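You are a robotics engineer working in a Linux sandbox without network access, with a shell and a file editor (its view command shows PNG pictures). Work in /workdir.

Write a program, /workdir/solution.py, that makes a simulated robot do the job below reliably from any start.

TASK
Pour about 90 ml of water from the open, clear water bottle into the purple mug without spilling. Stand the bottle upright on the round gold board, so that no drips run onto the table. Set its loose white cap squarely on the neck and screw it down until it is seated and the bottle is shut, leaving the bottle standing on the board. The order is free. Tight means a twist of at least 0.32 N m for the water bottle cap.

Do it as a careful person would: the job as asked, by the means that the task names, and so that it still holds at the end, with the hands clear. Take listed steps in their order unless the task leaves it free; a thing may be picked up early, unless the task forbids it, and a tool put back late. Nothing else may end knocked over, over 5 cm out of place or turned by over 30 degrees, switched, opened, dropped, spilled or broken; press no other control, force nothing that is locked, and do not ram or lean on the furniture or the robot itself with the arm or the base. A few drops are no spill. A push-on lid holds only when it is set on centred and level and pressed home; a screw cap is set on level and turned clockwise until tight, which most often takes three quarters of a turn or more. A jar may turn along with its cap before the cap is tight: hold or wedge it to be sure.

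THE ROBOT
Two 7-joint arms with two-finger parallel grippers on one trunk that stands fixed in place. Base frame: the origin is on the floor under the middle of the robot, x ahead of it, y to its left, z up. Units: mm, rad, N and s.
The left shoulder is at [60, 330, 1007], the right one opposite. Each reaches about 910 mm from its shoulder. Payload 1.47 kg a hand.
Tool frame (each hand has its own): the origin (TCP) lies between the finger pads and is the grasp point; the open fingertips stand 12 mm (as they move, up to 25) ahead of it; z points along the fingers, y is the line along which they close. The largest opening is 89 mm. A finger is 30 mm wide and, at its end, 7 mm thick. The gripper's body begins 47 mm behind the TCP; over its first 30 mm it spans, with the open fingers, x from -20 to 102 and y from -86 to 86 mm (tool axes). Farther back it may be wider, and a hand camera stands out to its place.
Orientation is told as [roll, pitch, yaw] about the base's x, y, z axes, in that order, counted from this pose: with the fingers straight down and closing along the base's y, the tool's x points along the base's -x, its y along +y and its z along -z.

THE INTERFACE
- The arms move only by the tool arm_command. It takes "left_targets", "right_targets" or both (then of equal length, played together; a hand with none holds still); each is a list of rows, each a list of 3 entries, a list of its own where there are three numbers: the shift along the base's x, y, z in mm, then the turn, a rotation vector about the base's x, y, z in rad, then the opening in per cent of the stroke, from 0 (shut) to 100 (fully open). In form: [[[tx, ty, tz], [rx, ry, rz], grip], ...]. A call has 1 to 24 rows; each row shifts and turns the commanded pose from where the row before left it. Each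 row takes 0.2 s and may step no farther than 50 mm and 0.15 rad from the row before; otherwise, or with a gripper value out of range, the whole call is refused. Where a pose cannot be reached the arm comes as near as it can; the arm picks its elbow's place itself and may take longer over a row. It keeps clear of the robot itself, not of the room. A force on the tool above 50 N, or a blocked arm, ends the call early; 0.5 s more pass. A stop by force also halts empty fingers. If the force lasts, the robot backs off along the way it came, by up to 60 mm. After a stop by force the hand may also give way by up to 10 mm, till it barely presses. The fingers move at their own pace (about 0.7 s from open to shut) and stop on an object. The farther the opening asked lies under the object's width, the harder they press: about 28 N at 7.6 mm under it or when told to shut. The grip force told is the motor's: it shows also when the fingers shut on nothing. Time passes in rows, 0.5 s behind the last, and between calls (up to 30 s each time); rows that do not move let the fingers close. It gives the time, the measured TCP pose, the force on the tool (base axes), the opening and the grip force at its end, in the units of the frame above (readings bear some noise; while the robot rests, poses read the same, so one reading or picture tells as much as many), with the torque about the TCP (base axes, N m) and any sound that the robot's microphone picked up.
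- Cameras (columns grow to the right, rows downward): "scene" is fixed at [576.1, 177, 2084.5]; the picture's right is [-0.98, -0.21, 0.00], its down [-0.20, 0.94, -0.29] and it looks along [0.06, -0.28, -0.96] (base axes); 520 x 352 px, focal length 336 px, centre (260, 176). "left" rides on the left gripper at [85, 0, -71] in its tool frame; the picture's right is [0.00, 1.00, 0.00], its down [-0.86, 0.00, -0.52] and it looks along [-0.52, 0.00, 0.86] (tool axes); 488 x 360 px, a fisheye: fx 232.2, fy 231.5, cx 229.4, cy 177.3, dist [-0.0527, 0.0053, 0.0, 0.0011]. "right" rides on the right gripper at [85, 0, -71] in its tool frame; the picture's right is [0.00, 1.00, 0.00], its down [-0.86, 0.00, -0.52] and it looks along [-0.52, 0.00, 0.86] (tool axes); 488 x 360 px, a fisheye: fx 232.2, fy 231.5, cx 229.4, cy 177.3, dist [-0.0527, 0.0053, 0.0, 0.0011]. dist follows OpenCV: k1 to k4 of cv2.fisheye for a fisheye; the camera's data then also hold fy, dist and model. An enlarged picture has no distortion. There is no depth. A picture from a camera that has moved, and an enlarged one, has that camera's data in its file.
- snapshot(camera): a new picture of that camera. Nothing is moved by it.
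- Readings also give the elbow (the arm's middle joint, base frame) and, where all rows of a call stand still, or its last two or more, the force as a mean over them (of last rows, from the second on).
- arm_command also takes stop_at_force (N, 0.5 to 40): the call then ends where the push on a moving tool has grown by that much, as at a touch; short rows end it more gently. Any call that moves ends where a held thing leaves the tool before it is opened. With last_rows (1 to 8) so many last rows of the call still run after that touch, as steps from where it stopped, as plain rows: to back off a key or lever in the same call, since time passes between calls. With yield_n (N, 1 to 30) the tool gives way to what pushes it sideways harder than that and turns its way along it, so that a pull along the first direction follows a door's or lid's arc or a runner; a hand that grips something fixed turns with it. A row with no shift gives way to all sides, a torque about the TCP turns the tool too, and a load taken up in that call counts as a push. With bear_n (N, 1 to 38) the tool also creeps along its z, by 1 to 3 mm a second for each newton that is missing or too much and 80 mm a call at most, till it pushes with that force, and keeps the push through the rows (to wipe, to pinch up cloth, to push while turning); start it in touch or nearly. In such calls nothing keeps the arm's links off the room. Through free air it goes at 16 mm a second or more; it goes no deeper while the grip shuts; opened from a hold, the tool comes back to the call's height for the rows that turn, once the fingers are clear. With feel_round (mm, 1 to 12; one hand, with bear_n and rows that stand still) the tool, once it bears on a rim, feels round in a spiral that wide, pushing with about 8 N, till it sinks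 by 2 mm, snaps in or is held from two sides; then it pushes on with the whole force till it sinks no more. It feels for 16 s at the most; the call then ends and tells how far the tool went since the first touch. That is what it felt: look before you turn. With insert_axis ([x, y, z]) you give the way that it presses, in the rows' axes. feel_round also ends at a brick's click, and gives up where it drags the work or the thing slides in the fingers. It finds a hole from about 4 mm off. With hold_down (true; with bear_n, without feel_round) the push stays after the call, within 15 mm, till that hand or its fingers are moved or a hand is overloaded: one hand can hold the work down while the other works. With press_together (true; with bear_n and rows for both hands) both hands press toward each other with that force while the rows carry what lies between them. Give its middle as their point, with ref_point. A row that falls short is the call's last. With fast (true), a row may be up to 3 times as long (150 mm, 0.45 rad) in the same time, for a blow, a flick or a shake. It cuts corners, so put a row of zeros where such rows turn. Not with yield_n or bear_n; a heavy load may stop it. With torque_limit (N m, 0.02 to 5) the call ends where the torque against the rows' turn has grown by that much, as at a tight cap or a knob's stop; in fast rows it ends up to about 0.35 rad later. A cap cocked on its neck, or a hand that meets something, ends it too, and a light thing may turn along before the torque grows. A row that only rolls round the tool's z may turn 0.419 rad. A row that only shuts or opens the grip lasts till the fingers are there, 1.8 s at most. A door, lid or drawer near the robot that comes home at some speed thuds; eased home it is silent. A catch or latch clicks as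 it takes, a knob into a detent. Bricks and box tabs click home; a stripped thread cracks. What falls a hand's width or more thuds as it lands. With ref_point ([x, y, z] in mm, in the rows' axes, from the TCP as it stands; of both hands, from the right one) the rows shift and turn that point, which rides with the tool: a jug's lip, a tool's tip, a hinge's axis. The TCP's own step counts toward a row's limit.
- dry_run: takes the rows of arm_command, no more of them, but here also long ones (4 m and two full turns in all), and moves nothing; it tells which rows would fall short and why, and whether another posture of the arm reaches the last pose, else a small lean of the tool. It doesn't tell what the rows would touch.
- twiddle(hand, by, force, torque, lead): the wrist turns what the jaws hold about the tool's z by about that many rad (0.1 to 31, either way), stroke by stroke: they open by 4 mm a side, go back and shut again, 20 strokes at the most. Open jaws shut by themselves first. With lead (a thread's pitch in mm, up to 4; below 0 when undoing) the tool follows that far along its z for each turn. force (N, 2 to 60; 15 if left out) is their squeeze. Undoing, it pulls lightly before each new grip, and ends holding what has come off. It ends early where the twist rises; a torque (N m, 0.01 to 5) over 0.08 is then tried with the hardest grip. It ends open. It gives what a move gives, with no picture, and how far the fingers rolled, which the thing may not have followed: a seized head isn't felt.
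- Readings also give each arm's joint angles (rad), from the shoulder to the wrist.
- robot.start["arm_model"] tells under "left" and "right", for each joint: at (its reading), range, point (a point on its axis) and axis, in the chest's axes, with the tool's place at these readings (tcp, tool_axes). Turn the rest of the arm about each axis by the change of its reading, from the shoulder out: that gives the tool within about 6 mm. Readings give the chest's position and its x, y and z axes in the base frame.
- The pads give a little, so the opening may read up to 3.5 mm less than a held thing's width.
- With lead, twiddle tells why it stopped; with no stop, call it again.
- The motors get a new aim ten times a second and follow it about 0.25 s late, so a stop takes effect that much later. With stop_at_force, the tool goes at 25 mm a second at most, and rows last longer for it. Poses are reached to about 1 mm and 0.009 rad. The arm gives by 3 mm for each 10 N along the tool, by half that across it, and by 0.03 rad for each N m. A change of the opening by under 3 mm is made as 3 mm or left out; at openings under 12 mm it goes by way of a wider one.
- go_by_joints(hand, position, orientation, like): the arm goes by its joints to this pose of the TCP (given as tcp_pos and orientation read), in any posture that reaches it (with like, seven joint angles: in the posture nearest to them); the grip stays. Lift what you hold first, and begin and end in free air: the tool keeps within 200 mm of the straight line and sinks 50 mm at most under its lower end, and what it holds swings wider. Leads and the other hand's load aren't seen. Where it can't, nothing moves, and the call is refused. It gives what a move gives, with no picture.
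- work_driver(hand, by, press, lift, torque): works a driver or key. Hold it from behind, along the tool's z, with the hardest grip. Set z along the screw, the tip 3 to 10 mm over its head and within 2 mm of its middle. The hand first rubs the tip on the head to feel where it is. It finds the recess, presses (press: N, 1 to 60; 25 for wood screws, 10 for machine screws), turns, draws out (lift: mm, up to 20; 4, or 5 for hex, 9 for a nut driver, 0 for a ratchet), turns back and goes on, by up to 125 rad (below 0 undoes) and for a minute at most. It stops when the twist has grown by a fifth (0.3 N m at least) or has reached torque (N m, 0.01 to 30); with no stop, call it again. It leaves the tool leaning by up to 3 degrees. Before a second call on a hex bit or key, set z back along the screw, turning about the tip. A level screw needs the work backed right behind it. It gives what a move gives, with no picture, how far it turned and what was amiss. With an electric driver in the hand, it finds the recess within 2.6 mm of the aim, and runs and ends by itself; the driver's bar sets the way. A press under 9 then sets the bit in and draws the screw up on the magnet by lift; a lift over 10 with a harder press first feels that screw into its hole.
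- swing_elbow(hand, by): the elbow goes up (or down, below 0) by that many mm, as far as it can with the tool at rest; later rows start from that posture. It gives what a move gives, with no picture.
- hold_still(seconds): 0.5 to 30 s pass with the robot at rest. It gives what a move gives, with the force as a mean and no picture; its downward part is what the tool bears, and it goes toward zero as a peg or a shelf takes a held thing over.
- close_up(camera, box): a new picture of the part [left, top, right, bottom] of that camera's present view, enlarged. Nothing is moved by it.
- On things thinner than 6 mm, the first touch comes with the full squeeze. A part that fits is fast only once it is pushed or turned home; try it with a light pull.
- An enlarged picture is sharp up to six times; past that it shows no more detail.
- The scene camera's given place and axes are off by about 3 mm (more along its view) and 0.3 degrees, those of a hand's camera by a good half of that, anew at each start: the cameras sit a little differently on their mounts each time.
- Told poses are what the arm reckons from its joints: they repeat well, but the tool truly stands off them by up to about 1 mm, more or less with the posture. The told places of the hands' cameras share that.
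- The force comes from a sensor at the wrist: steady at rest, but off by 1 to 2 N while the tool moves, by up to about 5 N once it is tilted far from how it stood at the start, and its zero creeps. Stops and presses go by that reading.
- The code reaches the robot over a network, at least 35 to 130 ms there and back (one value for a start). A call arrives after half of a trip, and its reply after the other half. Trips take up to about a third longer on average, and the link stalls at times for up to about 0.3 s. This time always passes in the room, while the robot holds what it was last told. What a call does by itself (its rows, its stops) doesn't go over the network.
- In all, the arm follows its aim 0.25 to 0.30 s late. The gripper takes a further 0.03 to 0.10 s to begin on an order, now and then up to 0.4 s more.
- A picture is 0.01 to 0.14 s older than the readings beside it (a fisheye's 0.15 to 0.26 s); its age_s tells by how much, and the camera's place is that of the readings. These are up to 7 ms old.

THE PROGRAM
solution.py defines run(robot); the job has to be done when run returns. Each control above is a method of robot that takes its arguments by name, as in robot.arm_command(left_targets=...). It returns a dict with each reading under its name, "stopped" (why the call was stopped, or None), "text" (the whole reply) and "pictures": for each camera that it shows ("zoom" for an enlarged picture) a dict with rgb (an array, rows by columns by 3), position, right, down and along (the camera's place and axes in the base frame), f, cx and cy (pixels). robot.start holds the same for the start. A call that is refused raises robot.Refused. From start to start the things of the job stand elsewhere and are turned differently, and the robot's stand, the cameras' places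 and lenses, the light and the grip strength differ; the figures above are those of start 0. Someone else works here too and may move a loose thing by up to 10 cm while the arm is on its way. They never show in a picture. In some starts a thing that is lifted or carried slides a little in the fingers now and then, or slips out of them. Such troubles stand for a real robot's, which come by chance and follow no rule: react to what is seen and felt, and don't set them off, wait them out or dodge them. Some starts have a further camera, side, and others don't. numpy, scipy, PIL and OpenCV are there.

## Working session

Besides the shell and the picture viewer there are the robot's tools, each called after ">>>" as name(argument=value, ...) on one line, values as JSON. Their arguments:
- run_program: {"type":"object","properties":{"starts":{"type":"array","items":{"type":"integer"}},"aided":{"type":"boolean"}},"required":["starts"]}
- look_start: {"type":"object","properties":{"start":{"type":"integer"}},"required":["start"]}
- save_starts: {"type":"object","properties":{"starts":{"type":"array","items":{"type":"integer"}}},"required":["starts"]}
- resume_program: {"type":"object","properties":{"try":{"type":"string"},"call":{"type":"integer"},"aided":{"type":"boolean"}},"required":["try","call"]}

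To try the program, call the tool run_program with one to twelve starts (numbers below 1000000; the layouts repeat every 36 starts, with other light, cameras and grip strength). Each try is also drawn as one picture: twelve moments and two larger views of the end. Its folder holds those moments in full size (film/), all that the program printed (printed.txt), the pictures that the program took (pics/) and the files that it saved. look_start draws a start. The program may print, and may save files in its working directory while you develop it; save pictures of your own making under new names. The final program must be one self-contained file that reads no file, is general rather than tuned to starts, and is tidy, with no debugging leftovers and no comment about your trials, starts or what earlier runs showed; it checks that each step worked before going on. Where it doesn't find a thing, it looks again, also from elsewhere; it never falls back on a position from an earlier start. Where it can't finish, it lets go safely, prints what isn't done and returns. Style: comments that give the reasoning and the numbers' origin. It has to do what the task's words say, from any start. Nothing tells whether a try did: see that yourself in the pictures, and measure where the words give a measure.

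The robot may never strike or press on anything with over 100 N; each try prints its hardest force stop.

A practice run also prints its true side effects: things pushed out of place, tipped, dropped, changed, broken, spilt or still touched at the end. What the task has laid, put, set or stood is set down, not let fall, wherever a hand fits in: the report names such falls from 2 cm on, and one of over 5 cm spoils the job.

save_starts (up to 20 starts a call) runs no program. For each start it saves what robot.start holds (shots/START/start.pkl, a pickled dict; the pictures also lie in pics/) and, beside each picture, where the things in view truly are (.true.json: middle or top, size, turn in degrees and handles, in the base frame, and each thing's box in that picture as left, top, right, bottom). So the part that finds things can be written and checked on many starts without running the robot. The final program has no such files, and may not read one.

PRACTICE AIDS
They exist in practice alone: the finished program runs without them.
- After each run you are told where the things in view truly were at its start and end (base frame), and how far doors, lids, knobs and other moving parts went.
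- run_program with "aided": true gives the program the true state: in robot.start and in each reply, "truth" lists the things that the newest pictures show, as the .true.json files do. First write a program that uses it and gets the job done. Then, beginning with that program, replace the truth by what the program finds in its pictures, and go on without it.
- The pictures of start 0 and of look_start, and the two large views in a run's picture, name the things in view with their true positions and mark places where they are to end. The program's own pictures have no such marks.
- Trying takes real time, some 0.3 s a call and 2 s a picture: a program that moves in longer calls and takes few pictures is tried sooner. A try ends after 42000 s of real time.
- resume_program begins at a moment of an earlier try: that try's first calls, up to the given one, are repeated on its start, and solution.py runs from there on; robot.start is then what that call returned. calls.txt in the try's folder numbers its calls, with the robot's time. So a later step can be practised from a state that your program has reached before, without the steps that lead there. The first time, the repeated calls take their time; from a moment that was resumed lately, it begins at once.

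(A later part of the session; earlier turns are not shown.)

```bash
cd /workdir; cat src/d_job.py | head -520
```

```text
# ---------------------------------------------------------------- the job

WANTED = 90.0
# The mug, measured with known amounts: the water line as water_line sees it lies 3.7 mm
# high for none, and rises 1 mm for each 3.36 ml.
LINE_ZERO, ML_PER_MM = 3.7, 3.36
EMPTY_WEIGHT = 0.34
# What the bottle can hold at a tilt in degrees, reckoned from its shape.
TILTS = np.arange(72, 99, 2)
HOLDS = np.array([425, 408, 388, 364, 330, 291, 248, 205, 161, 120, 82, 49, 25, 10])
# The stream dwindles long before that: after a 6 s pour of so many ml, so many more remain.
POURS, LAGS = [0, 10, 20, 45], [25, 37, 42, 45]

# Openings in per cent of 89 mm. Both grips lie over 7.6 mm under the thing's width, for
# the full squeeze; 60 % leaves 10 mm on either side of the cap, and 50 % leaves 6 mm.
BOTTLE_GRIP, CAP_GRIP, CAP_OPEN, CAP_LOOSE = 55, 25, 60, 50
# The bottle is taken 40 mm under its shoulder and 4 mm ahead of the tool point, so that it
# may slide a good way before it comes loose or its label hides behind the gripper's body.
GRIP_HEIGHT, GRIP_AHEAD = 110.0, 4.0
GOOD_HOLD = np.array([LABEL_MIDDLE - GRIP_HEIGHT, 0, GRIP_AHEAD, 0])
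# Nearly shut, the fingertips stand 23 mm ahead of the tool point and 15 mm to its sides.
TIP_AHEAD, TIP_HALF = 23.0, 15.0
# The twist asked for is 0.32 N m; a third more covers the error of the wrist's sensor.
TWIST, THREAD_PITCH = 0.42, 2.7

# Heights of the tool point: a carried bottle clears the mug by 40 mm, and an empty hand
# clears the standing bottle by 10 mm.
CARRY = TABLE + MUG_HEIGHT + GRIP_HEIGHT + 40
OVER_ALL = TABLE + BOTTLE_HEIGHT + 62

# Points of the bottle, from the label's middle: x up its axis, y to the hand's right.
FOOT = np.array([-LABEL_MIDDLE, 0, 0])
MOUTH = np.array([BOTTLE_HEIGHT - LABEL_MIDDLE, 0, 0])
LIP = MOUTH + [0, NECK_RADIUS, 0]

# Poses high over the table. At the first of each an arm is out of the other's way; the
# others give its camera a different view, with the steel's glare lying elsewhere.
OUTLOOKS = {
    "right": [(at((480, -430), 1260), facing(0.6, 0.3)), (at((600, -200), 1260), facing(0.8, 0.3)),
              (at((560, -450), 1260), facing(0.15, 0.5))],
    "left": [(at((340, 470), 1290), facing(0.0, 1.3)), (at((520, 180), 1260), facing(-0.5, 0.8)),
             (at((560, 0), 1230), facing(-0.8, 0.8))]}

# Where the bottle's mouth is held for capping: the left hand reaches it straight from
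# above, and the right wrist stays higher than the mug.
CAPPING = at((505, 110), TABLE + 50 + BOTTLE_HEIGHT)
# Where the bottle waits while the cap is fetched, and the cap while the bottle is brought.
BOTTLE_WAITS, CAP_WAITS = (540, -480), at((430, 290), CAPPING[2] + 50)


class Job:
    def __init__(self, robot):
        self.rig = Rig(robot)
        self.left, self.right = Arm(self.rig, "left"), Arm(self.rig, "right")
        self.board = self.rim = self.cap = self.foot = None  # where the things were last seen
        self.holder = None   # the arm that has the bottle
        self.content = None  # what the bottle is thought to hold
        self.poured = 0.0
        self.filled = self.has_cap = self.cap_on = self.tight = self.on_board = False

    # ---- finding things

    def search(self, name, arm, spot):
        """Calls spot(cameras) where the arm is, then from each outlook, till it finds."""
        for outlook in [None] + OUTLOOKS[arm.side]:
            if outlook:
                arm.move(outlook)
            place = spot((arm.side, "scene"))
            if place is not None:
                return place
        raise Trouble(f"the {name} is not to be seen")

    def spot_round(self, cameras, chart, least, fit, z, radius, sure):
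        """Checks the best places of a map in enlarged pictures; None if none holds up."""
        charts = {camera: chart(self.rig.look(camera)) for camera in cameras}
        for guess in peaks(sum(charts.values()), least, 4):
            near = np.linalg.norm(PLAN - guess, axis=-1) < 20
            for camera in cameras:
                if charts[camera][near].max() >= least / 2:
                    place, quality = fit(self.rig.look_closely(camera, at(guess, z), radius), guess, 24)
                    if quality > sure:
                        return place
        return None

    def spot_mug(self, cameras):
        return self.spot_round(cameras, mug_map, 0.4, fit_rim, TABLE + MUG_HEIGHT, 70, 0.6)

    def spot_cap(self, cameras):
        return self.spot_round(cameras, cap_map, 0.25, fit_cap, TABLE + CAP_HEIGHT, 50, 0.75)

    def spot_bottle(self, cameras):
        return self.spot_round(cameras, bottle_map, 0.4, fit_standing, TABLE + LABEL_MIDDLE, 80, 0.35)

    def spot_board(self, cameras):
        found = peaks(sum(board_map(self.rig.look(camera)) for camera in cameras), 0.7, 1)
        return at(found[0], TABLE + BOARD_THICK) if found else None

    def park(self, arm):
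        """Draws a hand back from whatever it is at, and takes it out of the other's way."""
        pos, rot = arm.pos, arm.rot
        if pos[2] < OVER_ALL + 25:
            back = pos - 75 * rot[:, 2] + 65 * UP
            arm.command(arm.rows([(back, rot), (at(pos - 190 * rot[:, 2], max(back[2], OVER_ALL)), rot)], 25, 0.1))
        arm.change_posture(*OUTLOOKS[arm.side][0], FROM_ABOVE if arm is self.left else FROM_SIDE["right"])

    def survey(self):
        self.park(self.left)
        self.park(self.right)
        self.board = self.search("board", self.right, self.spot_board)
        self.rim = self.search("mug", self.right, self.spot_mug)
        self.cap = self.search("cap", self.right, self.spot_cap)
        self.foot = self.search("bottle", self.right, self.spot_bottle)

    def glance_at_mug(self):
        """Notes if the mug has been moved, before a hand goes down near it."""
        rim = self.spot_mug(("scene",))
        if rim is not None and apart(rim, self.rim) > 12:
            self.rim = rim

    # ---- holding the bottle

    def floor_at(self, place):
        return TABLE + BOARD_THICK * (apart(place, self.board) < BOARD_RADIUS)

    def grasp_way(self, foot, yaw):
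        """The poses of the first look, of the second look, and of the grip."""
        rot = facing(yaw)
        middle, ahead = foot + UP * GRIP_HEIGHT, rot[:, 2]
        return [(at(middle - 190 * ahead, OVER_ALL), rot), (middle - 75 * ahead + 65 * UP, rot),
                (middle - GRIP_AHEAD * ahead, rot)]

    def grasp_yaw(self, arm, foot):
        """The best direction for taking or standing the bottle at a place; None if there is none.

        The fingers point a little left of the line from the shoulder, which keeps the
        wrist bent and away from the pose in which two of its axes fall together.
        """
        for offset in (0.45, 0.3, 0.6, 0.15, 0.75, 0.9, 1.05, 0.05):
            yaw = arm.bearing(foot) + offset
            way = self.grasp_way(foot, yaw)
            pos, rot = way[-1]
            if (all(room_for_hand(p, rot, self.rim) > 8 and room_for_forearm(arm.shoulder, p, rot, self.rim) > 8
                    for p in np.linspace(pos, way[1][0], 4))
                    and arm.reaches(*way, (pos + 30 * UP + 6 * rot[:, 2], rot))):
                return yaw
        return None

    def bottle_is_there(self, arm):
        foot, quality = fit_standing(self.rig.look(arm.side), self.foot, 20, self.floor_at(self.foot))
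        if quality > 0.25:
            self.foot = foot
        return quality > 0.25

    def see_bottle_in_hand(self, arm, guess, span):
        return fit_held_bottle(self.rig.look(arm.side), arm.pos, arm.rot, arm.gap, guess, span)

    def grasp_bottle(self, arm, yaw, stages=(0, 1, 2)):
        """Takes the bottle, looking at each stage of the way. False if it is no longer there."""
        arm.opening = 100
        for stage in stages:
            arm.move(self.grasp_way(self.foot, yaw)[stage], step=35 - 10 * stage)
            if not self.bottle_is_there(arm):
                break
        else:
            if self.close_on_bottle(arm, yaw):
                return True
        arm.move(*self.grasp_way(self.foot, yaw)[stage::-1])
        return False

    def close_on_bottle(self, arm, yaw):
        """Shuts the fingers round the standing bottle and lifts it a little, if they hold it."""
        arm.move(self.grasp_way(self.foot, yaw)[2], step=10)
        tare = arm.force()[2]
        arm.grip(BOTTLE_GRIP)
        seen, quality = self.see_bottle_in_hand(arm, GOOD_HOLD, [4, 2, 6, 0.04])
        if not 51 < arm.gap < 68 or quality < 0.35:
            arm.grip(100)
            return False
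        # The bottle still stands upright and the fingers have centred it, so all but its
        # depth is known; what the camera tells beyond that is the camera's own error.
        self.hold = np.array([self.foot[2] + LABEL_MIDDLE - arm.pos[2], 0, seen[2], 0])
        self.bias, self.holder, self.on_board = seen - self.hold, arm, False
        arm.shift(25 * UP, step=10)
        if self.content is None:
            # The weight is good to 50 ml or so. Erring high makes the first pour too small.
            self.content = (tare - arm.force()[2] - EMPTY_WEIGHT) / 0.00981 + 25
        return True

    def check_hold(self):
        """Measures anew how the bottle sits in the fingers; tells how far its mouth has slid.

        A bottle that is felt but not seen counts as having slid without limit.
        """
        if self.holder.gap < 51:
            self.holder = None
            raise Trouble("the bottle has slipped out of the hand")
        seen, quality = self.see_bottle_in_hand(self.holder, self.hold + self.bias, [16, 0, 8, 0.16])
        if quality < 0.3:
            return np.inf
        before, self.hold = self.in_hand(MOUTH), seen - self.bias
        return np.linalg.norm(self.in_hand(MOUTH) - before)

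    def in_hand(self, point):
        return self.hold[:3] + turned([0, -self.hold[3], 0]) @ point

    def place_of(self, point):
        return self.holder.pos + self.holder.rot @ self.in_hand(point)

    def carrying(self, point, place, axes):
        """The hand's pose that brings a point of the bottle to a place, with these axes."""
        rot = axes @ turned([0, self.hold[3], 0])
        return place - rot @ self.in_hand(point), rot

    def within_lift(self, place):
        """A place drawn toward the shoulder: stretched out farther, the arm cannot lift high."""
        shoulder = self.holder.shoulder
        return place + unit(at(shoulder - place, 0)) * max(0, apart(place, shoulder) - 820)

    def lift_bottle(self):
        """Raises the bottle over the mug's height, and only then sets it upright."""
        arm = self.holder
        yaw = np.arctan2(*arm.rot[1::-1, 2])
        pos = at(self.within_lift(arm.pos), max(arm.pos[2], CARRY))
        arm.move((pos, arm.rot), (pos, facing(yaw) @ turned([0, self.hold[3], 0])))

    def carry_to(self, place, yaw):
        self.lift_bottle()
        pos, rot = self.carrying(FOOT, at(place, TABLE), facing(yaw))
        self.holder.move((self.within_lift(at(pos, CARRY)), rot))
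        self.holder.raise_elbow()

    def lower_bottle(self, foot, yaw):
        """Lowers the bottle by feel and opens the fingers."""
        arm, axes = self.holder, facing(yaw)
        for height in (35, 18):
            self.check_hold()
            arm.move(self.carrying(FOOT, foot + height * UP, axes), step=20)
        # The table takes over the bottle's weight, which is under 3.5 N.
        if not arm.touch(*self.carrying(FOOT, foot - 10 * UP, axes), 3):
            raise Trouble("the bottle finds nothing to stand on")
        self.foot = at(self.place_of(FOOT), foot[2])
        arm.grip(100)
        self.holder = None

    def leave_bottle(self, arm, yaw):
        way = self.grasp_way(self.foot, yaw)
        arm.move(way[1], step=20)
        stands = self.bottle_is_there(arm)
        arm.move(way[0])
        if not stands:
            raise Trouble("the bottle does not stand where it was set down")

    def handover_places(self):
        """Places for the right hand to take over the bottle, the nearest to both arms first.

        Between the things of the job there is table for certain, and no clutter. The
        bottle must stand either wholly on the board or wholly beside it.
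        """
        places = [self.foot + a * (self.cap - self.foot) + b * (self.board - self.foot)
                  for a in np.arange(0, 1, 0.08) for b in np.arange(0, 1.01 - a, 0.08)]
        places = [at(p, self.floor_at(p)) for p in places if apart(p, self.cap) > 85
                  and apart(p, self.rim) > 160 and abs(apart(p, self.board) - BOARD_RADIUS) > 45]
        return sorted(places, key=lambda p: max(apart(p, arm.shoulder) for arm in (self.left, self.right)))

    def bring_bottle_nearer(self):
        """The left hand moves a bottle that the right hand cannot take where it stands."""
        left, right = self.left, self.right
        right.move(OUTLOOKS["right"][0])
        places = [p for p in self.handover_places()[:12] if self.grasp_yaw(right, p) is not None]
        ready = (at((500, 330), 1270), facing(0.45))
        left.change_posture(*ready, FROM_SIDE["left"])
        yaw = self.grasp_yaw(left, self.foot)
        goal = next(((p, y) for p in places if (y := self.grasp_yaw(left, p)) is not None), None)
        if yaw is None or goal is None:
            raise Trouble("the bottle is out of reach")
        if self.grasp_bottle(left, yaw):
            self.carry_to(*goal)
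            self.lower_bottle(*goal)
            self.leave_bottle(left, goal[1])
        left.move(ready)
        self.park(left)

    def take_bottle(self):
        for _ in range(5):
            yaw = self.grasp_yaw(self.right, self.foot)
            if yaw is None:
                self.bring_bottle_nearer()
            elif self.grasp_bottle(self.right, yaw):
                return
            self.foot = self.search("bottle", self.right, self.spot_bottle)
            self.glance_at_mug()
        raise Trouble("the bottle could not be taken")

    def hold_is_poor(self):
        """Past these limits, one more slide could bring the shoulder between the fingers."""
        return np.isinf(self.check_hold()) or (np.abs(self.hold - GOOD_HOLD) > [16, 9, 9, 0.12]).any()

    def renew_hold(self):
        """Stands the bottle on the board, where it may drip, and takes it afresh."""
        if not self.grasp_bottle(self.right, self.lower_onto_board(), stages=(1, 2)):
            self.take_bottle()

    # ---- pouring

    def pouring(self, yaw, tilt):
        """The pose for a tilt in degrees, with the lip low over the mug.

        The lip stays 14 mm short of the middle, as the stream leaves it forward. Its
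        heights keep the bottle's shoulder 5 mm clear of the rim and of the handle.
        """
        height = np.interp(tilt, [60, 70, 76, 80, 85, 90, 95], [80, 48, 34, 26, 19, 14, 11])
        lip = self.rim + height * UP - 14 * facing(yaw)[:, 1]
        return self.carrying(LIP, lip, facing(yaw, 0, np.radians(tilt)))

    def peering(self, yaw):
        """The pose in which the camera looks past the bottle, steeply into the mug.

        The bottle leans by 57 degrees, at which even a nearly full one does not run.
        """
        rot = facing(yaw, 0.3, 0.96)
        return self.rim - rot @ (CAMERA + 200 * unit([-0.42, 0.57, 0.70])), rot

    def pouring_yaw(self):
        arm = self.right
        for offset in (0.55, 0.7, 0.4, 0.85, 0.25, 1.0, 1.2):
            yaw = arm.bearing(self.rim) + offset
            peer = self.peering(yaw)
            if arm.reaches((at(peer[0], CARRY), facing(yaw)), peer,
                           *(self.pouring(yaw, tilt) for tilt in (60, 80, 98))):
                return yaw
        raise Trouble("the mug is out of reach")

    def go_to_mug(self):
        """Goes to where it can look into the mug; returns the hand's yaw."""
        self.lift_bottle()
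        yaw = self.pouring_yaw()
        pos, rot = self.peering(yaw)
        self.carry_to(pos, yaw)
        self.right.move((at(pos, CARRY), rot), (pos, rot))
        return yaw

    def measure_water(self):
        """Notes where the mug is and what it holds. False if it is no longer there."""
        view = self.rig.look_closely("right", self.rim, 52)
        rim, quality = fit_rim(view, self.rim, 15)
        if quality < 0.65:
            return False
        self.rim, line = rim, water_line(view, rim)
        if line is not None:
            self.poured = max(line - LINE_ZERO, 0) * ML_PER_MM
        return True

    def tip(self, yaw, amount):
        """Pours about so much and comes back to look into the mug; returns the tilt reached.

        At 66 degrees no water runs yet, and half of the rim shows: if the mug is not
        there any more, or the bottle has slid far, nothing is poured and the tilt is None.
        """
        arm, reached = self.right, None
        arm.move(self.pouring(yaw, 60), self.pouring(yaw, 66))
        rim, quality = fit_rim(self.rig.look("right"), self.rim, 12)
        if not self.hold_is_poor() and quality > 0.3 and apart(rim, self.rim) < 7:
            tilt = np.interp(amount + np.interp(amount, POURS, LAGS) - self.content, -HOLDS, TILTS)
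            way = [self.pouring(yaw, t) for t in (60, 66, 70, *np.linspace(74, tilt - 1.5, 7), tilt)]
            try:
                arm.move(*way[1:])
                self.rig.act("hold_still", seconds=5.5)
                reached = np.degrees(np.arccos((arm.rot @ swung(self.hold[3]))[2]))
            finally:
                arm.move(*way[-3::-2])
        arm.move(self.peering(yaw))
        return reached

    def pour(self):
        """Pours in a few goes, and reads the mug's water line after each.

        Once water has run, the tilt at which it dwindled tells what the bottle holds.
        """
        yaw, before, tilt = self.go_to_mug(), self.poured, None
        for _ in range(16):
            if not self.measure_water():
                self.lift_bottle()
                self.rim = self.search("mug", self.right, self.spot_mug)
                yaw = self.go_to_mug()
                continue
            if tilt is not None:
                self.content = np.interp(tilt, TILTS, HOLDS) + np.interp(self.poured - before, POURS, LAGS)
            missing, before, tilt = WANTED - self.poured, self.poured, None
            if missing < 5:
                self.filled = True
                return
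            if self.hold_is_poor():
                self.renew_hold()
                yaw = self.go_to_mug()
            else:
                tilt = self.tip(yaw, min(45, 0.95 * missing))
        raise Trouble("the mug does not fill")

    # ---- the cap

    def cap_way(self, yaw, lean):
        """The poses of the first look, of the second look, and of the grip.

        The fingertips' lower corner ends 3 mm over the table. The more the hand leans,
        the nearer to that corner the cap has to lie to be held by most of its height.
        """
        rot, outward = facing(yaw, np.pi / 2 - lean), facing(yaw)[:, 2]
        beyond = np.clip(2.5 / np.tan(lean + 1e-6), 5, TIP_HALF)
        pos = self.cap - beyond * outward - (CAP_HEIGHT - 3) * UP - rot @ [-TIP_HALF, 0, TIP_AHEAD]
        return [(pos + 110 * UP - 50 * outward, rot), (pos + 30 * UP - 5 * outward, rot), (pos, rot)]

    def cap_approach(self):
        """The most upright hand that reaches the cap and clears the mug, as yaw and lean."""
        for lean in np.radians([0, 12, 24, 36, 48]):
            for offset in (0, 0.4, -0.4, 0.8, -0.8, 1.2, -1.2):
                yaw = self.left.bearing(self.cap) + offset
                way = self.cap_way(yaw, lean)
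                if all(room_for_hand(*pose, self.rim) > 10 for pose in way):
                    if self.left.reaches(*way, (way[1][0] + 15 * facing(yaw)[:, 2], way[1][1])):
                        return yaw, lean
                    break
        raise Trouble("the cap is out of reach")

    def cap_is_there(self):
        view = self.rig.look_closely("left", self.cap, 45)
        cap, quality = fit_cap(view, self.cap, 18, self.floor_at(self.cap))
        if quality > 0.7:
            self.cap = cap
        return quality > 0.7

    def grasp_cap(self):
        """Takes the cap, looking twice on the way. False if it is no longer there."""
        arm = self.left
        yaw, lean = self.cap_approach()
        arm.opening = CAP_OPEN
        for stage in (0, 1):
            arm.move(self.cap_way(yaw, lean)[stage])
            if not self.cap_is_there():
                arm.move(self.cap_way(yaw, lean)[0])
                return False
        way = self.cap_way(yaw, lean)
        arm.move(*way[1:], step=10)
        arm.grip(CAP_GRIP)
        self.cap_hold = arm.rot.T @ (self.cap - arm.pos) * [1, 0, 1]
        self.cap_yaw, self.cap_lean = yaw, lean
        self.has_cap = 28 < arm.gap < 35
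        if not self.has_cap:
            arm.grip(CAP_OPEN)
        arm.move(way[1], way[0])
        return self.has_cap

    def take_cap(self):
        self.carry_to(BOTTLE_WAITS, 0.2)
        self.glance_at_mug()
        for _ in range(5):
            if self.grasp_cap():
                return
            self.cap = self.search("cap", self.left, self.spot_cap)
        raise Trouble("the cap could not be taken")

    def put_cap_back(self):
        left, way = self.left, self.cap_way(self.cap_yaw, self.cap_lean)
        left.move(*way[:2])
        left.touch(way[2][0] - 6 * UP, way[2][1], 4)
        left.grip(CAP_OPEN)
        self.has_cap = False
        left.move(way[1], way[0], OUTLOOKS["left"][0])

    def cap_top(self):
        return self.left.pos + self.left.rot @ self.cap_hold

    def bringing_cap(self, top):
        """The left hand's pose that holds the cap level, with its top at a place."""
        rot = facing(self.left.bearing(CAPPING), np.pi / 2 - self.cap_lean)
        return top - rot @ self.cap_hold, rot

    def cap_offset(self):
        """From the bottle's mouth to the cap's top."""
        return self.cap_top() - self.place_of(MOUTH)

    def capping(self):
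        """The right hand's pose that holds the bottle upright at the capping place."""
        return self.carrying(MOUTH, CAPPING, facing(self.right.bearing(CAPPING) + 0.45))

    def present_bottle(self):
        """Brings the bottle to the capping place in a sound hold, and aims it there."""
        for _ in range(3):
            if self.hold_is_poor():
                self.left.move((CAP_WAITS + 15 * UP, self.left.rot))
                self.renew_hold()
            elif apart(self.place_of(MOUTH), CAPPING) < 30:
                return self.right.move(self.capping(), step=15)
            self.carry_to(CAPPING, self.right.bearing(CAPPING) + 0.45)
            self.right.move(self.capping())
        raise Trouble("the bottle keeps sliding in the hand")

    def lower_cap(self, off, start):
        """Lowers the cap by feel, so far off the mouth; tells how high over it its top rests."""
        left, aim = self.left, self.place_of(MOUTH) + off
        left.move(self.bringing_cap(at(aim, max(self.cap_top()[2], aim[2] + start))),
                  self.bringing_cap(aim + start * UP), step=15)
        left.touch(*self.bringing_cap(aim + (start - 20) * UP), 4)
        return self.cap_offset()[2]

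    def feel_cap_on(self, off):
        """Lowers the cap onto the neck and circles till it sinks; tells whether it did.

        A first touch, well off the middle, tells the height of the neck's rim better than
        the camera can. Over the neck the cap comes to rest 9 mm lower, on the thread.
        """
        on_rim = self.lower_cap(8 * self.right.rot[:, 1], CAP_HEIGHT + 7)
        if abs(on_rim - CAP_HEIGHT) > 6:
            return False
        self.left.shift(5 * UP)
        if on_rim - self.lower_cap(off, on_rim + 4) < 5.5:
            self.left.command(self.left.still(2), bear_n=8, feel_round=5, insert_axis=[0, 0, -1])
        return self.check_hold() < 6 and 5.5 < on_rim - self.cap_offset()[2] < 13

    def set_cap_on(self):
        """Brings both together and lets the cap find its way over the neck by feel."""
```

```bash
cd /workdir; sed -n 520,666p src/d_job.py; cat src/e_run.py; cat src/b_see.py
```

```text
        """Brings both together and lets the cap find its way over the neck by feel."""
        left = self.left
        left.move(self.bringing_cap(CAP_WAITS))
        # Each pair of fingers centres its load, so the aim is least sure along the right hand.
        for across, along in ((0, 0), (0, 0), (0, 4), (0, -4), (4, 0), (-4, 0)):
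            self.present_bottle()
            if left.gap < 28:
                self.has_cap = False
                raise Trouble("the cap has slipped out of the hand")
            if self.feel_cap_on(self.right.rot @ [0, across, along]):
                self.seat = self.cap_offset()
                left.grip(CAP_LOOSE)
                self.has_cap, self.cap_on = False, True
                return
            left.move(self.bringing_cap(at(self.cap_top(), CAPPING[2] + 35)), step=15)
        raise Trouble("the cap does not go over the neck")

    def take_hold_of_cap(self):
        """Shuts the fingers on the cap from straight above; tells whether it is between them.

        The fingertips reach 10 mm down the cap, and so stay off the neck's collar.
        """
        self.cap_hold, self.cap_lean = np.array([0, 0, TIP_AHEAD - 10]), 0.0
        self.left.move(self.bringing_cap(self.place_of(MOUTH) + self.seat), step=15)
        self.left.grip(CAP_GRIP)
        return 29.5 < self.left.gap < 35

    def turn_cap(self, by, **options):
        """Turns the cap, if it is found; tells how far, and whether the twist stopped it."""
        rolled, stopped = 0.0, ""
        if self.take_hold_of_cap():
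            reply = self.rig.act("twiddle", hand="left", by=by, force=20,
                                 lead=THREAD_PITCH * np.sign(by), **options)
            rolled, stopped = reply["fingers rolled"], reply["stopped"] or ""
        if self.left.gap < 35:  # undoing ends with the cap in the hand
            self.left.touch(self.left.pos - 10 * UP, self.left.rot, 4)
        self.left.grip(CAP_LOOSE)
        return rolled, "torque asked for" in stopped

    def screw_cap_down(self):
        """Turns the cap till the twist rises, and again if the bottle has slid meanwhile."""
        left, rolled = self.left, 0.0
        astray = apart(left.pos, CAPPING) > 60 or self.check_hold() > 4
        for _ in range(6):
            if astray:
                left.move((at(left.pos, max(left.pos[2], CAP_WAITS[2] + 15)), left.rot), step=15)
                self.present_bottle()
                left.move(self.bringing_cap(at(CAPPING, CAP_WAITS[2])))
            more, stiff = self.turn_cap(9, torque=TWIST)
            rolled += more
            astray = self.check_hold() > 4 or not stiff
            if not astray:
                # A square cap runs for about three quarters of a turn; a cocked one jams early.
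                if rolled > 3.8:
                    self.tight = True
                    return left.move((left.pos + 40 * UP, left.rot), OUTLOOKS["left"][0])
                self.turn_cap(-rolled - 1)
                rolled = 0.0
        raise Trouble("the cap does not go tight")

    # ---- the board

    def place_on_board(self):
        """The place nearest the board's middle that the hand reaches, and its yaw.

        Up to 78 mm from the middle, the bottle's foot is still 10 mm inside the edge.
        """
        ways = self.holder.bearing(self.board) + np.radians([180, 135, 90, 225, 270, 45, 315])
        for off in range(0, 79, 13):
            for way in ways[:7 if off else 1]:
                foot = self.board + off * facing(way)[:, 2]
                if (yaw := self.grasp_yaw(self.holder, foot)) is not None:
                    return foot, yaw
        raise Trouble("the board is out of reach")

    def lower_onto_board(self):
        """Stands the bottle on the board, after a fresh look for that; returns the hand's yaw."""
        self.lift_bottle()
        self.glance_at_mug()
        for _ in range(4):
            foot, yaw = self.place_on_board()
            self.carry_to(foot, yaw)
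            board = self.search("board", self.holder, self.spot_board)
            if apart(board, self.board) < 20:
                self.carry_to(foot, yaw)
                self.lower_bottle(foot, yaw)
                return yaw
            self.board = board
        raise Trouble("the board does not stay in its place")

    def stand_on_board(self):
        self.leave_bottle(self.right, self.lower_onto_board())
        self.board = self.search("board", self.right, self.spot_board)
        self.on_board = apart(self.foot, self.board) < BOARD_RADIUS - LABEL_RADIUS
        if not self.on_board:
            raise Trouble("the board is no longer under the bottle")

    # ---- the whole job

    def do(self):
        """Does whatever is still to be done."""
        if self.foot is None:
            self.survey()
        self.take_bottle()
        if not self.filled:
            self.pour()
        if not self.cap_on:
            self.take_cap()
            self.set_cap_on()
        if not self.tight:
            self.screw_cap_down()
        self.stand_on_board()

    def let_go(self):
        """Sets down what the hands still hold, and takes them out of the way."""
        def free_left():
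            if self.holder is not self.left:
                self.left.grip(CAP_GRIP if self.has_cap else CAP_OPEN)
                self.park(self.left)

        def onto_board():
            if self.holder is self.right:
                self.stand_on_board()

        def back_where_it_stood():
            if arm := self.holder:
                yaw = self.grasp_yaw(arm, self.foot) or arm.bearing(self.foot) + 0.45
                self.carry_to(self.foot, yaw)
                self.lower_bottle(self.foot, yaw)

        def free_both():
            for arm in (self.right, self.left):
                if arm is not self.holder:
                    self.park(arm)
            if self.has_cap:
                self.put_cap_back()

        for step in (free_left, onto_board, back_where_it_stood, free_both):
            try:
                step()
            except Trouble as trouble:
                print(f"While letting go: {trouble}.")

    def undone(self):
        steps = ((self.filled, f"the mug holds about {self.poured:.0f} ml instead of {WANTED:.0f}"),
                 (self.tight, "the cap is not screwed down"), (self.on_board, "the bottle is not on the board"))
        return [text for done, text in steps if not done]


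def run(robot):
    job = Job(robot)
    # After a trouble everything is set down, and what is left is begun with a fresh grip.
    for _ in range(3):
        try:
            job.do()
        except Trouble as trouble:
            print(f"Trouble: {trouble}.")
            job.let_go()
        if not job.undone():
            print(f"Done: about {job.poured:.0f} ml are in the mug, and the shut bottle is on the board.")
            return
    print("Not done: " + "; ".join(job.undone()) + ".")
# ---------------------------------------------------------------- pictures

# Every place of the table that either arm can reach, in cells of 4 mm.
CELL = 4.0
PLAN = np.stack(np.meshgrid(np.arange(240, 1040, CELL), np.arange(-700, 540, CELL)), -1)


class View:
    """A picture with its camera, split into the colour measures that tell things apart."""

    def __init__(self, picture, position=None):
        self.picture = picture
        self.position = np.array(picture["position"]) if position is None else position
        self.axes = np.array([picture[k] for k in ("right", "down", "along")])
        rgb = cv2.GaussianBlur(picture["rgb"].astype(np.float32), (0, 0), 0.7)
        self.height, self.width = rgb.shape[:2]
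        # The room is mostly steel and white, so its median hue is the camera's cast.
        some = rgb[::4, ::4].reshape(-1, 3)
        some = some[(some.min(1) > 35) & (some.max(1) < 240)]
        if len(some) > 100:
            rgb /= np.clip(np.median(some / some[:, 1:2], 0), 0.8, 1.25)
        r, g, b = cv2.split(rgb)
        total = r + g + b + 40  # the constant keeps the grain of dark parts from counting
        self.light = np.log(g + 15)
        self.orange = (1.5 * r - g - 0.5 * b) / total
        self.yellow = (np.minimum(r, g) - b) / total
        self.purple = np.minimum(b - g, b - r + 2 * (r - g)) / total
        self.colour = (rgb.max(2) - rgb.min(2)) / total

    def project(self, points):
        """Pixel places of base-frame points; far off the picture for points behind it."""
        p = self.picture
        x, y, z = np.moveaxis((points - self.position) @ self.axes.T, -1, 0)
        if p.get("model") == "fisheye":
            off = np.hypot(x, y) + 1e-9
            t = np.arctan2(off, z)
            scale = t * np.polyval([*p["dist"][::-1], 1.0], t * t) / off
        else:
            scale = 1 / np.maximum(z, 1e-6)
        scale = np.where(z > 1, scale, 1e3)
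        return np.stack([p["cx"] + p["f"] * x * scale,
                         p["cy"] + p.get("fy", p["f"]) * y * scale], -1)

    def sample(self, measure, points):
        """A measure's values at base-frame points; NaN outside the picture."""
        uv = np.clip(self.project(points) - 0.5, -9, 9999).astype(np.float32)
        uv = uv.reshape(len(points), -1, 2)
        return cv2.remap(measure, uv, None, cv2.INTER_LINEAR,
                         borderValue=np.nan).reshape(points.shape[:-1])

    def plan(self, measure, z, shift=0.0):
        """A measure laid onto the level plane at height z."""
        return self.sample(measure, np.dstack([PLAN + shift, np.full(PLAN.shape[:2], z)]))

    def grain(self, point):
        """The size of a pixel at a point."""
        return np.linalg.norm(point - self.position) / self.picture["f"]

    def shows(self, point, margin=8):
        u, v = self.project(point)
        return margin < u < self.width - margin and margin < v < self.height - margin


def ring_mean(plan, inner, outer):
    """At each cell, the plan's mean over a ring around it."""
    n = int(outer / CELL) + 1
    radius = CELL * np.hypot(*np.mgrid[-n:n + 1, -n:n + 1])
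    kernel = ((radius >= inner) & (radius <= outer)).astype(np.float32)
    return cv2.filter2D(plan, -1, kernel / kernel.sum(), borderType=cv2.BORDER_REPLICATE)


def board_map(view):
    """High where a yellow disc of the board's size ends all round."""
    yellow = np.clip(np.nan_to_num(view.plan(view.yellow, TABLE + BOARD_THICK)) / 0.12, 0, 1)
    return (ring_mean(yellow, 0, BOARD_RADIUS)
            - ring_mean(yellow, BOARD_RADIUS + 4, BOARD_RADIUS + 30))


def mug_map(view):
    """High where a purple disc lies inside a lighter ring at the height of the rim."""
    z = TABLE + MUG_HEIGHT
    purple = ring_mean(np.nan_to_num(view.plan(view.purple, z)), 0, 28)
    light = np.nan_to_num(view.plan(view.light, z), nan=3.0)
    rim = ring_mean(light, MUG_INNER, MUG_OUTER) - ring_mean(light, 0, 30)
    return np.clip(purple / 0.1, 0, 1) * np.clip(rim, 0, 1.5)


def bottle_map(view):
    """High where two orange bands face the camera with no orange between them.

    The clear bottle itself hardly shows; eggs and the board are orange all through.
    """
    toward = np.arctan2(*np.moveaxis(view.position[:2] - PLAN, -1, 0)[::-1])
    scores = []
    for angle in (-0.9, -0.45, 0.0, 0.45, 0.9):
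        shift = LABEL_RADIUS * np.dstack([np.cos(toward + angle), np.sin(toward + angle)])
        low, high, lower_field, upper_field = (
            view.plan(view.orange, TABLE + h, shift)
            for h in (np.mean(BANDS[0]), np.mean(BANDS[1]), 117.0, 133.0))
        contrast = np.minimum(low, high) - np.maximum(lower_field, upper_field)
        scores.append(np.clip(np.nan_to_num(contrast) / 0.15, -0.5, 1))
    return np.mean(scores, 0)


def cap_map(view):
    """High where a colourless spot of the cap's size is lighter than all around it.

    Two of the eight sides may fail: there the camera sees the cap's own wall.
    """
    z = TABLE + CAP_HEIGHT
    top = ring_mean(np.nan_to_num(view.plan(view.light, z)), 0, 12)
    around = [view.plan(view.light, z, (CAP_RADIUS + 6) * np.array([np.cos(a), np.sin(a)]))
              for a in np.arange(8) * np.pi / 4]
    contrast = np.sort(np.nan_to_num(top - np.array(around)), 0)[2]
    colour = ring_mean(np.nan_to_num(view.plan(view.colour, z)), 0, 12)
    return np.clip(contrast, 0, 0.6) * (colour < 0.06)


def peaks(score, least, count):
    """The best few places of a map that score at least so much."""
    score, found = score.copy(), []
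    while len(found) < count and score.max() >= least:
        found.append(PLAN.reshape(-1, 2)[score.argmax()])
        score[np.linalg.norm(PLAN - found[-1], axis=-1) < 35] = -1
    return found


def climb(score, start, span, step):
    """The parameters with the best score, by ever finer grids round the 20 best so far.

    score(trials, step) rates many trials at once. It is told the grid's step, so that
    it can look for edges loosely at first and sharply at the end.
    """
    best, span, step = (np.array(v, float) for v in ([start], span, step))
    for _ in range(6):
        ticks = [s * np.arange(-n, n + 1) for s, n in zip(step, np.ceil(span / step - 0.01))]
        trials = best[:, None] + np.stack(np.meshgrid(*ticks), -1).reshape(-1, len(step))
        trials = np.unique(trials.reshape(-1, len(step)).round(6), axis=0)
        scores = score(trials, step[0])
        best, span, step = trials[np.argsort(-scores)[:20]], np.minimum(span, step / 2), step / 2
    return best[0], float(scores.max())


def edge_rises(view, measure, points, across, full):
    """How a measure rises across an outline, point by point: near 1 if by far more than `full`."""
    rise = view.sample(measure, points + across) - view.sample(measure, points - across)
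    rise = np.nan_to_num(rise)
    return rise / np.hypot(rise, full)


def circle(count, first=0.0, last=2 * np.pi):
    angles = first + (np.arange(count) + 0.5) / count * (last - first)
    return np.stack([np.cos(angles), np.sin(angles), 0 * angles], -1)


def fit_circle(view, guess, span, radius, rate):
    """The middle of a level circle, and how well it matches by rate(points, outward)."""
    ring, finest = circle(60), max(0.7, 1.5 * view.grain(guess))

    def score(trials, step):
        middles = np.c_[trials, np.full(len(trials), guess[2])][:, None]
        return rate(middles + radius * ring, ring * max(step, finest)).mean(-1)

    xy, quality = climb(score, guess[:2], [span, span], [2, 2])
    return at(xy, guess[2]), quality


def fit_rim(view, guess, span):
    """The middle of the mug's rim, which is white round the purple inside."""
    rim, quality = fit_circle(view, at(guess, TABLE + MUG_HEIGHT), span, MUG_INNER,
                              lambda points, outward: edge_rises(view, view.light, points, outward, 0.6))
    inside = view.sample(view.purple, rim + 25 * circle(30)[None])
    return rim, quality * (np.mean(inside > 0.03) > 0.4)


def water_line(view, rim):
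    """The height at which the mug's far wall turns from purple to the water's grey, or None.

    Drops on the wall are grey, too, so each height counts by its more purple part.
    """
    far = np.arctan2(*(rim - view.position)[1::-1])
    heights = np.arange(-4, 75, 0.25)
    wall = at(rim, TABLE) + MUG_INNER * circle(40, far - 0.55, far + 0.55) + heights[:, None, None] * UP
    purple = np.percentile(np.nan_to_num(view.sample(view.purple, wall)), 65, axis=1)
    rise = np.correlate(purple, np.repeat([-1, 1], 12) / 12, "valid") / np.median(purple[-60:])
    return heights[rise.argmax() + 12] if rise.max() > 0.15 else None


def fit_cap(view, guess, span, floor=TABLE):
    """The middle of the lying cap's top, which is mostly lighter than its wall and the table.

    Against the steel's glare it is the darker one, so a stretch of the outline counts
    that way round too, if for a little less.
    """
    def rate(points, outward):
        rises = edge_rises(view, view.light, points, -outward, 0.12).reshape(len(points), -1, 5).mean(-1)
        return np.maximum(rises, -0.7 * rises)

    return fit_circle(view, at(guess, floor + CAP_HEIGHT), span, CAP_RADIUS - 0.3, rate)


def fit_fingers(view, pos, rot, gap):
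    """By how much the open fingers seem shifted (tool axes): the error of the camera's place.

    Four edges of each black finger stand out: the pad's front and lower edge, and the
    front and outer edge of the finger's flank, which is 7 mm thick.
    """
    x, y, z = 14.6, gap / 2 + 0.4, 10.0
    edges = [((12, y, z), (-12, y, z), (0, 0, 2)), ((-x, y, z - 3), (-x, y, -22), (-2, 0, 0)),
             ((x, y + 1, z), (x, y + 6, z), (0.6, 0, 0.8)), ((x, y + 7.1, z - 2), (x, y + 7.1, -3), (0, 1, 0))]
    points = np.concatenate([np.linspace(a, b, 8) for a, b, _ in edges])
    across = np.repeat([outward for _, _, outward in edges], 8, 0)
    points, across = (np.r_[v, v * [1, -1, 1]] for v in (points, across))

    def score(trials, step):
        return edge_rises(view, view.light, pos + (points + trials[:, None]) @ rot.T,
                          across @ rot.T * max(step, 0.6), 0.8).mean(-1)

    return climb(score, [0, 0, 0], [7.5] * 3, [1.5] * 3)


def label_share(view, middles, axes, step, gap=None):
    """How well the label's orange bands match, for many middles and axes of the bottle.

    The far side shows through the clear wall; the flanks are too foreshortened to use.
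    Between fingers at a gap the thin wall goes oval (1.1 mm of it is each pad's give),
    and the gripper's body hides the lower band's near side.
    """
    near = view.position - middles
    near = unit(near - axes * (near * axes).sum(-1, keepdims=True))
    frames = np.stack([near, np.cross(axes, near), axes], 1)
    arcs = np.r_[circle(15, -1.2, 1.2), circle(11, np.pi - 1.0, np.pi + 1.0)]
    arcs *= [LABEL_RADIUS + 0.6, gap / 2 + 1.1, 0] if gap else LABEL_RADIUS
    points = np.concatenate([arcs + UP * (h - LABEL_MIDDLE) for band in BANDS for h in band])
    across = np.repeat([1, -1, 1, -1], len(arcs))[:, None] * UP
    if gap:
        seen = (points[:, 2] > 0) | (points[:, 0] < 0)
        points, across = points[seen], across[seen]
    across = across * np.clip(max(step, 1.5 * view.grain(middles[0])), 1.0, 2.2)
    return edge_rises(view, view.orange, middles[:, None] + points @ frames, across @ frames, 0.12).mean(-1)


def fit_standing(view, guess, span, floor=TABLE):
    """The foot of the standing bottle."""
    def score(trials, step):
        middles = np.c_[trials, np.full(len(trials), floor + LABEL_MIDDLE)]
        return label_share(view, middles, np.tile(UP, (len(trials), 1)), step)

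    xy, quality = climb(score, guess[:2], [span, span], [2, 2])
    return at(xy, floor), quality


def swung(angle):
    """The tool's x axis, turned about the line along which the fingers close."""
    return np.stack([np.cos(angle), 0 * angle, np.sin(angle)], -1)


def fit_held_bottle(view, pos, rot, gap, guess, span):
    """How the bottle sits in the hand: its label's middle (tool x, y, z) and its swing."""
    def score(trials, step):
        return label_share(view, pos + trials[:, :3] @ rot.T, swung(trials[:, 3]) @ rot.T, step, gap)

    return climb(score, guess, span, [2, 2, 2, 0.04])
```

```bash
cd /workdir; cat dev/x5.py dev/spy.py dev/lg.py dev/b.sh dev/ed.py dev/v12.py dev/v11.py dev/v8.py; ls runs | tail -20
```

```text
def wrap(j, name, fn):
    f = getattr(j, name)
    def g(*a, **k):
        r = f(*a, **k); fn(r, *a); return r
    setattr(j, name, g)
def hooks(j, S): pass
def run(robot):
    S = Spy(robot); j = Job(S); N = dict(w=[], h=[], c=[], s=[], o=[])
    def note(k, v): N[k].append(v)
    def bh(r, arm, *a):
        h = r[0]; t = arm.rot.T @ (S.true('bottle') - arm.pos); e = h[:3] - 19.3 * swung(h[3]) - t
        note('h', (h[0], h[2], h[3] * 57, r[1], np.nan_to_num(np.hypot(e[0], e[2]))))
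    wrap(j, 'see_bottle_in_hand', bh); wrap(j, 'renew_hold', lambda r: note('w', 'RENEW'))
    wrap(j, 'measure_water', lambda r: note('w', round(j.poured) if r else 'gone'))
    wrap(j, 'tip', lambda r, *a: r or note('w', 'skip'))
    wrap(j, 'lower_cap', lambda r, *a: note('s', f'{r:.1f}'))
    wrap(j, 'feel_cap_on', lambda r, *a: note('s', '%s%s' % (j.right.rot.T @ j.cap_offset(), 'ok' if r else 'NO')))
    wrap(j, 'turn_cap', lambda r, *a: note('c', f'{r[0]:.2f}' + '?' * (not r[1])))
    wrap(j, 'search', lambda r, n, *a: apart(r, S.true(n)) > 14 and note('o', f'{n[:3]}{apart(r, S.true(n)):.0f}'))
    hooks(j, S)
    try:
        for _ in range(3):
            try: j.do()
            except Trouble as e: print('TROUBLE', len(S.log), e); j.let_go()
            if not j.undone(): break
    finally:
        S.dump(); h = np.array(N['h']).reshape(-1, 5)
        print('W', *N['w'], '| S', *N['s'], '| tw', *N['c'], '|', *N['o'], *(['H', h[-1, :3], f'q{h[:,3].min():.2f} e{h[:,4].max():.1f}'] if len(h) else []), j.undone() or 'DONE')


# ---- dev shim (never part of the final file)
import pickle, sys, copy, time
np.set_printoptions(precision=1, suppress=True, linewidth=200)
class Spy:
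    def __init__(s, robot):
        s.r = robot; s.start = robot.start; s.Refused = robot.Refused; s.T = {}; s.log = []; s.last = robot.start; s.note(robot.start)
    def note(s, r):
        for t in r.get('truth') or []: s.T[t['name']] = t
        if 'left_tcp_pos' in r: s.last = r
    def true(s, k):
        k = {'mug': 'purple mug', 'bottle': 'water bottle', 'cap': 'water bottle cap', 'board': 'gold cake board'}[k]
        if k not in s.T: return np.full(3, np.nan)
        t = s.T[k]; c = np.array(t['centre'], float)
        if k == 'purple mug': c[:2] -= 19.5 * np.array([np.cos(np.radians(t['yaw'])), np.sin(np.radians(t['yaw']))])
        return c
    def __getattr__(s, name):
        def call(**k):
            r = getattr(s.r, name)(**k); s.note(r)
            f = sys._getframe(1); stack = []
            while f and len(stack) < 7: stack.append(f.f_code.co_name); f = f.f_back
            e = dict(name=name, args=k, stack=stack, T=copy.deepcopy(s.T), t=s.last['t'], stopped=r.get('stopped'),
                     read={a: b for a, b in s.last.items() if a.startswith(('left', 'right'))})
            if name not in ('snapshot', 'close_up'): e['text'] = r['text']
            else:
                c = dict(list(r['pictures'].values())[0]); c['png'] = cv2.imencode('.png', c.pop('rgb'))[1]; e['pic'] = c
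            s.log.append(e)
            return r
        return call
    def dump(s): pickle.dump(s.log, open('log.pkl', 'wb'))
import sys,glob,pickle,time,json,os
sys.path.insert(0,'/workdir/dev')
from mont import mont
exec(''.join(open(f'/workdir/src/{n}.py').read() for n in ('a_head','b_see','c_arm','d_job')))
np.set_printoptions(precision=1,suppress=True,linewidth=220)
def log(d):
    L=pickle.load(open(d+'/log.pkl','rb'))
    for e in L:
        if 'pic' in e: e['pic']['rgb']=cv2.imdecode(e['pic']['png'],1)
    return L
def true(e,k):
    k={'mug':'purple mug','bottle':'water bottle','cap':'water bottle cap','board':'gold cake board'}[k]
    if k not in e['T']: return np.full(3,np.nan)
    t=e['T'][k]; c=np.array(t['centre'],float)
    if k=='purple mug': c[:2]-=19.5*np.array([np.cos(np.radians(t['yaw'])),np.sin(np.radians(t['yaw']))])
    return c
def pose(e,h): return np.array(e['read'][h+'_tcp_pos']),Rotation.from_euler('xyz',e['read'][h+'_orientation']).as_matrix()@ZERO_POSE
def bgr(e,txt=''):
    im=e['pic']['rgb'][:,:,::-1].copy(); cv2.putText(im,txt,(3,14),0,.5,(0,255,0),1); return im
if __name__=='__main__':
    L=log(sys.argv[1]); a,b=(int(x) for x in sys.argv[2:4]) if len(sys.argv)>3 else (0,999)
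    for i,e in enumerate(L):
        if a<=i<=b:
            h='left' if 'left_targets' in e['args'] or e['args'].get('hand')=='left' or e['args'].get('camera')=='left' else 'right'
            p,R=pose(e,h); r=e['read']
            print(i,e['t'],e['name'][:8],e['args'].get('camera',h),'<'.join(s for s in e['stack'] if s not in('act','command','move','look','run','<module>'))[:50],p,np.array(r[h+'_ft_force']),r[h+'_finger_gap'],
              'B',R.T@(true(e,'bottle')-p) if 'pic' in e else '',e['stopped'] or '')
def mount(st,h):
    p,R=pose({'read':st},h); v=View(st['pictures'][h],p+R@CAMERA); d,q=fit_fingers(v,p,R,88.8); return CAMERA-d
def view(e,h,m):
    p,R=pose(e,h); return View(e['pic'],p+R@m)
#!/bin/bash
cd /workdir; cat src/a_head.py src/b_see.py src/c_arm.py src/d_job.py dev/spy.py "$@" > solution.py; python3 -m py_compile solution.py
class Ed:
    def __init__(s,f): s.f=f; s.c=open(f).read()
    def rep(s,a,b):
        assert s.c.count(a)==1,(s.c.count(a),a); s.c=s.c.replace(a,b)
    def span(s,a,b,new):
        i=s.c.index(a); j=s.c.index(b,i) if b else len(s.c); s.c=s.c[:i]+new+s.c[j:]
    def save(s): open(s.f,'w').write(s.c)
import sys; sys.path.insert(0,'/workdir/dev')
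from v11 import *
S=np.array([60,-330,1007.])
for d in sys.argv[1:]:
    L=log(d); print(d); last=None
    for i,e in enumerate(L):
        if e['name'] in('arm_command','swing_elbow','go_by_joints') and ('right_targets' in e['args'] or e['args'].get('hand')=='right'):
            P,pts=real(e); a=unit(pts[5]-S); u=unit(UP-a*a[2]); v=np.cross(u,a); E=np.array(e['read']['right_elbow'])-S; sw=np.degrees(np.arctan2(E@v,E@u))
            if last is None or abs(sw-last)>12 or e['name']=='swing_elbow': print(i,e['t'],[x for x in e['stack'] if x not in ('act','command','move','g')][:2],pose(e,'right')[0],'swivel %.0f'%sw,'far %.0f'%np.linalg.norm(pts[5]-S),np.array(e['read']['right_joint angles'])); last=sw
import sys; sys.path.insert(0,'/workdir/dev')
from lg import *
from v3 import fk
ST=pickle.load(open('shots/0/start.pkl','rb'))
def real(e,st=ST):
    p,R=pose(e,'right'); pts,ax=fk(st,'right',e['read']['right_joint angles'])
    C=pts[5]; f=ax[4]*np.sign(ax[4]@(pts[3]-C)); out=unit(C-(p-247*R[:,2])); bow=np.cross(out,R[:,2])
    return np.array([C+k*f+o*bow for k,o in ((0,0),(0,52),(50,52),(100,40),(150,10),(200,0),(250,0),(300,0))]),pts
if __name__=='__main__':
  for d in sys.argv[1:]:
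    L=log(d); best=(999,); j3=[]; low=(9999,)
    for i,e in enumerate(L):
        if e['name']=='arm_command' and 'right_targets' in e['args']:
            P,pts=real(e); m=true(e,'mug')
            if np.isnan(m[0]): continue
            r=room_around(P,m)-46; s=[x for x in e['stack'] if x not in ('act','command','move','g')][:2]
            best=min(best,(round(r),i,s,round(np.linalg.norm(pts[5]-[60,-330,1007]))))
            low=min(low,(round(P[:,2].min()-46-900),i,s[0]))
            j3.append(e['read']['right_joint angles'][2])
    print(d[5:],best,low,'j3 %.1f..%.1f'%(min(j3),max(j3)))
import sys; sys.path.insert(0,'/workdir/dev')
from lg import *
for d in sys.argv[1:]:
    L=log(d); print(d)
    o=[]
    for i,e in enumerate(L):
        if 'feel_cap_on' in e['stack'] or 'cap_is_caught' in e['stack']:
            r=e['read']; pl,Rl=pose(e,'left'); pr,Rr=pose(e,'right'); F=facing(1.23)
            if 'pic' in e:
                o.append(f"TRUE cap-bot {F.T@(true(e,'cap')-true(e,'bottle'))} capL {Rl.T@(true(e,'cap')-pl)} tilt {e['T']['water bottle']['tilt']},{e['T'].get('water bottle cap',{}).get('tilt')}"); continue
            k='touch' if 'touch' in e['stack'] else 'feel' if 'feel_round' in e['args'] else 'still' if e['name']=='hold_still' else 'mv'
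            if k=='mv':
                if 'cap_is_caught' not in e['stack']: print(*o,sep=' | '); o=[f"{i} t{e['t']:.0f}"]
                continue
            f=np.array(r['left_mean force'] if k=='still' else r['left_ft_force'])
            o.append(f"{k} {F.T@(pl-pr)} f{F.T@f}")
    print(*o,sep=' | ')
018_start3
018_start31
018_start7
018_start8
019_start14
019_start20
019_start25
019_start28
019_start3
019_start30
019_start33
019_start8
020_start10
020_start11
020_start12
020_start13
020_start15
020_start5
020_start8
020_start9
```

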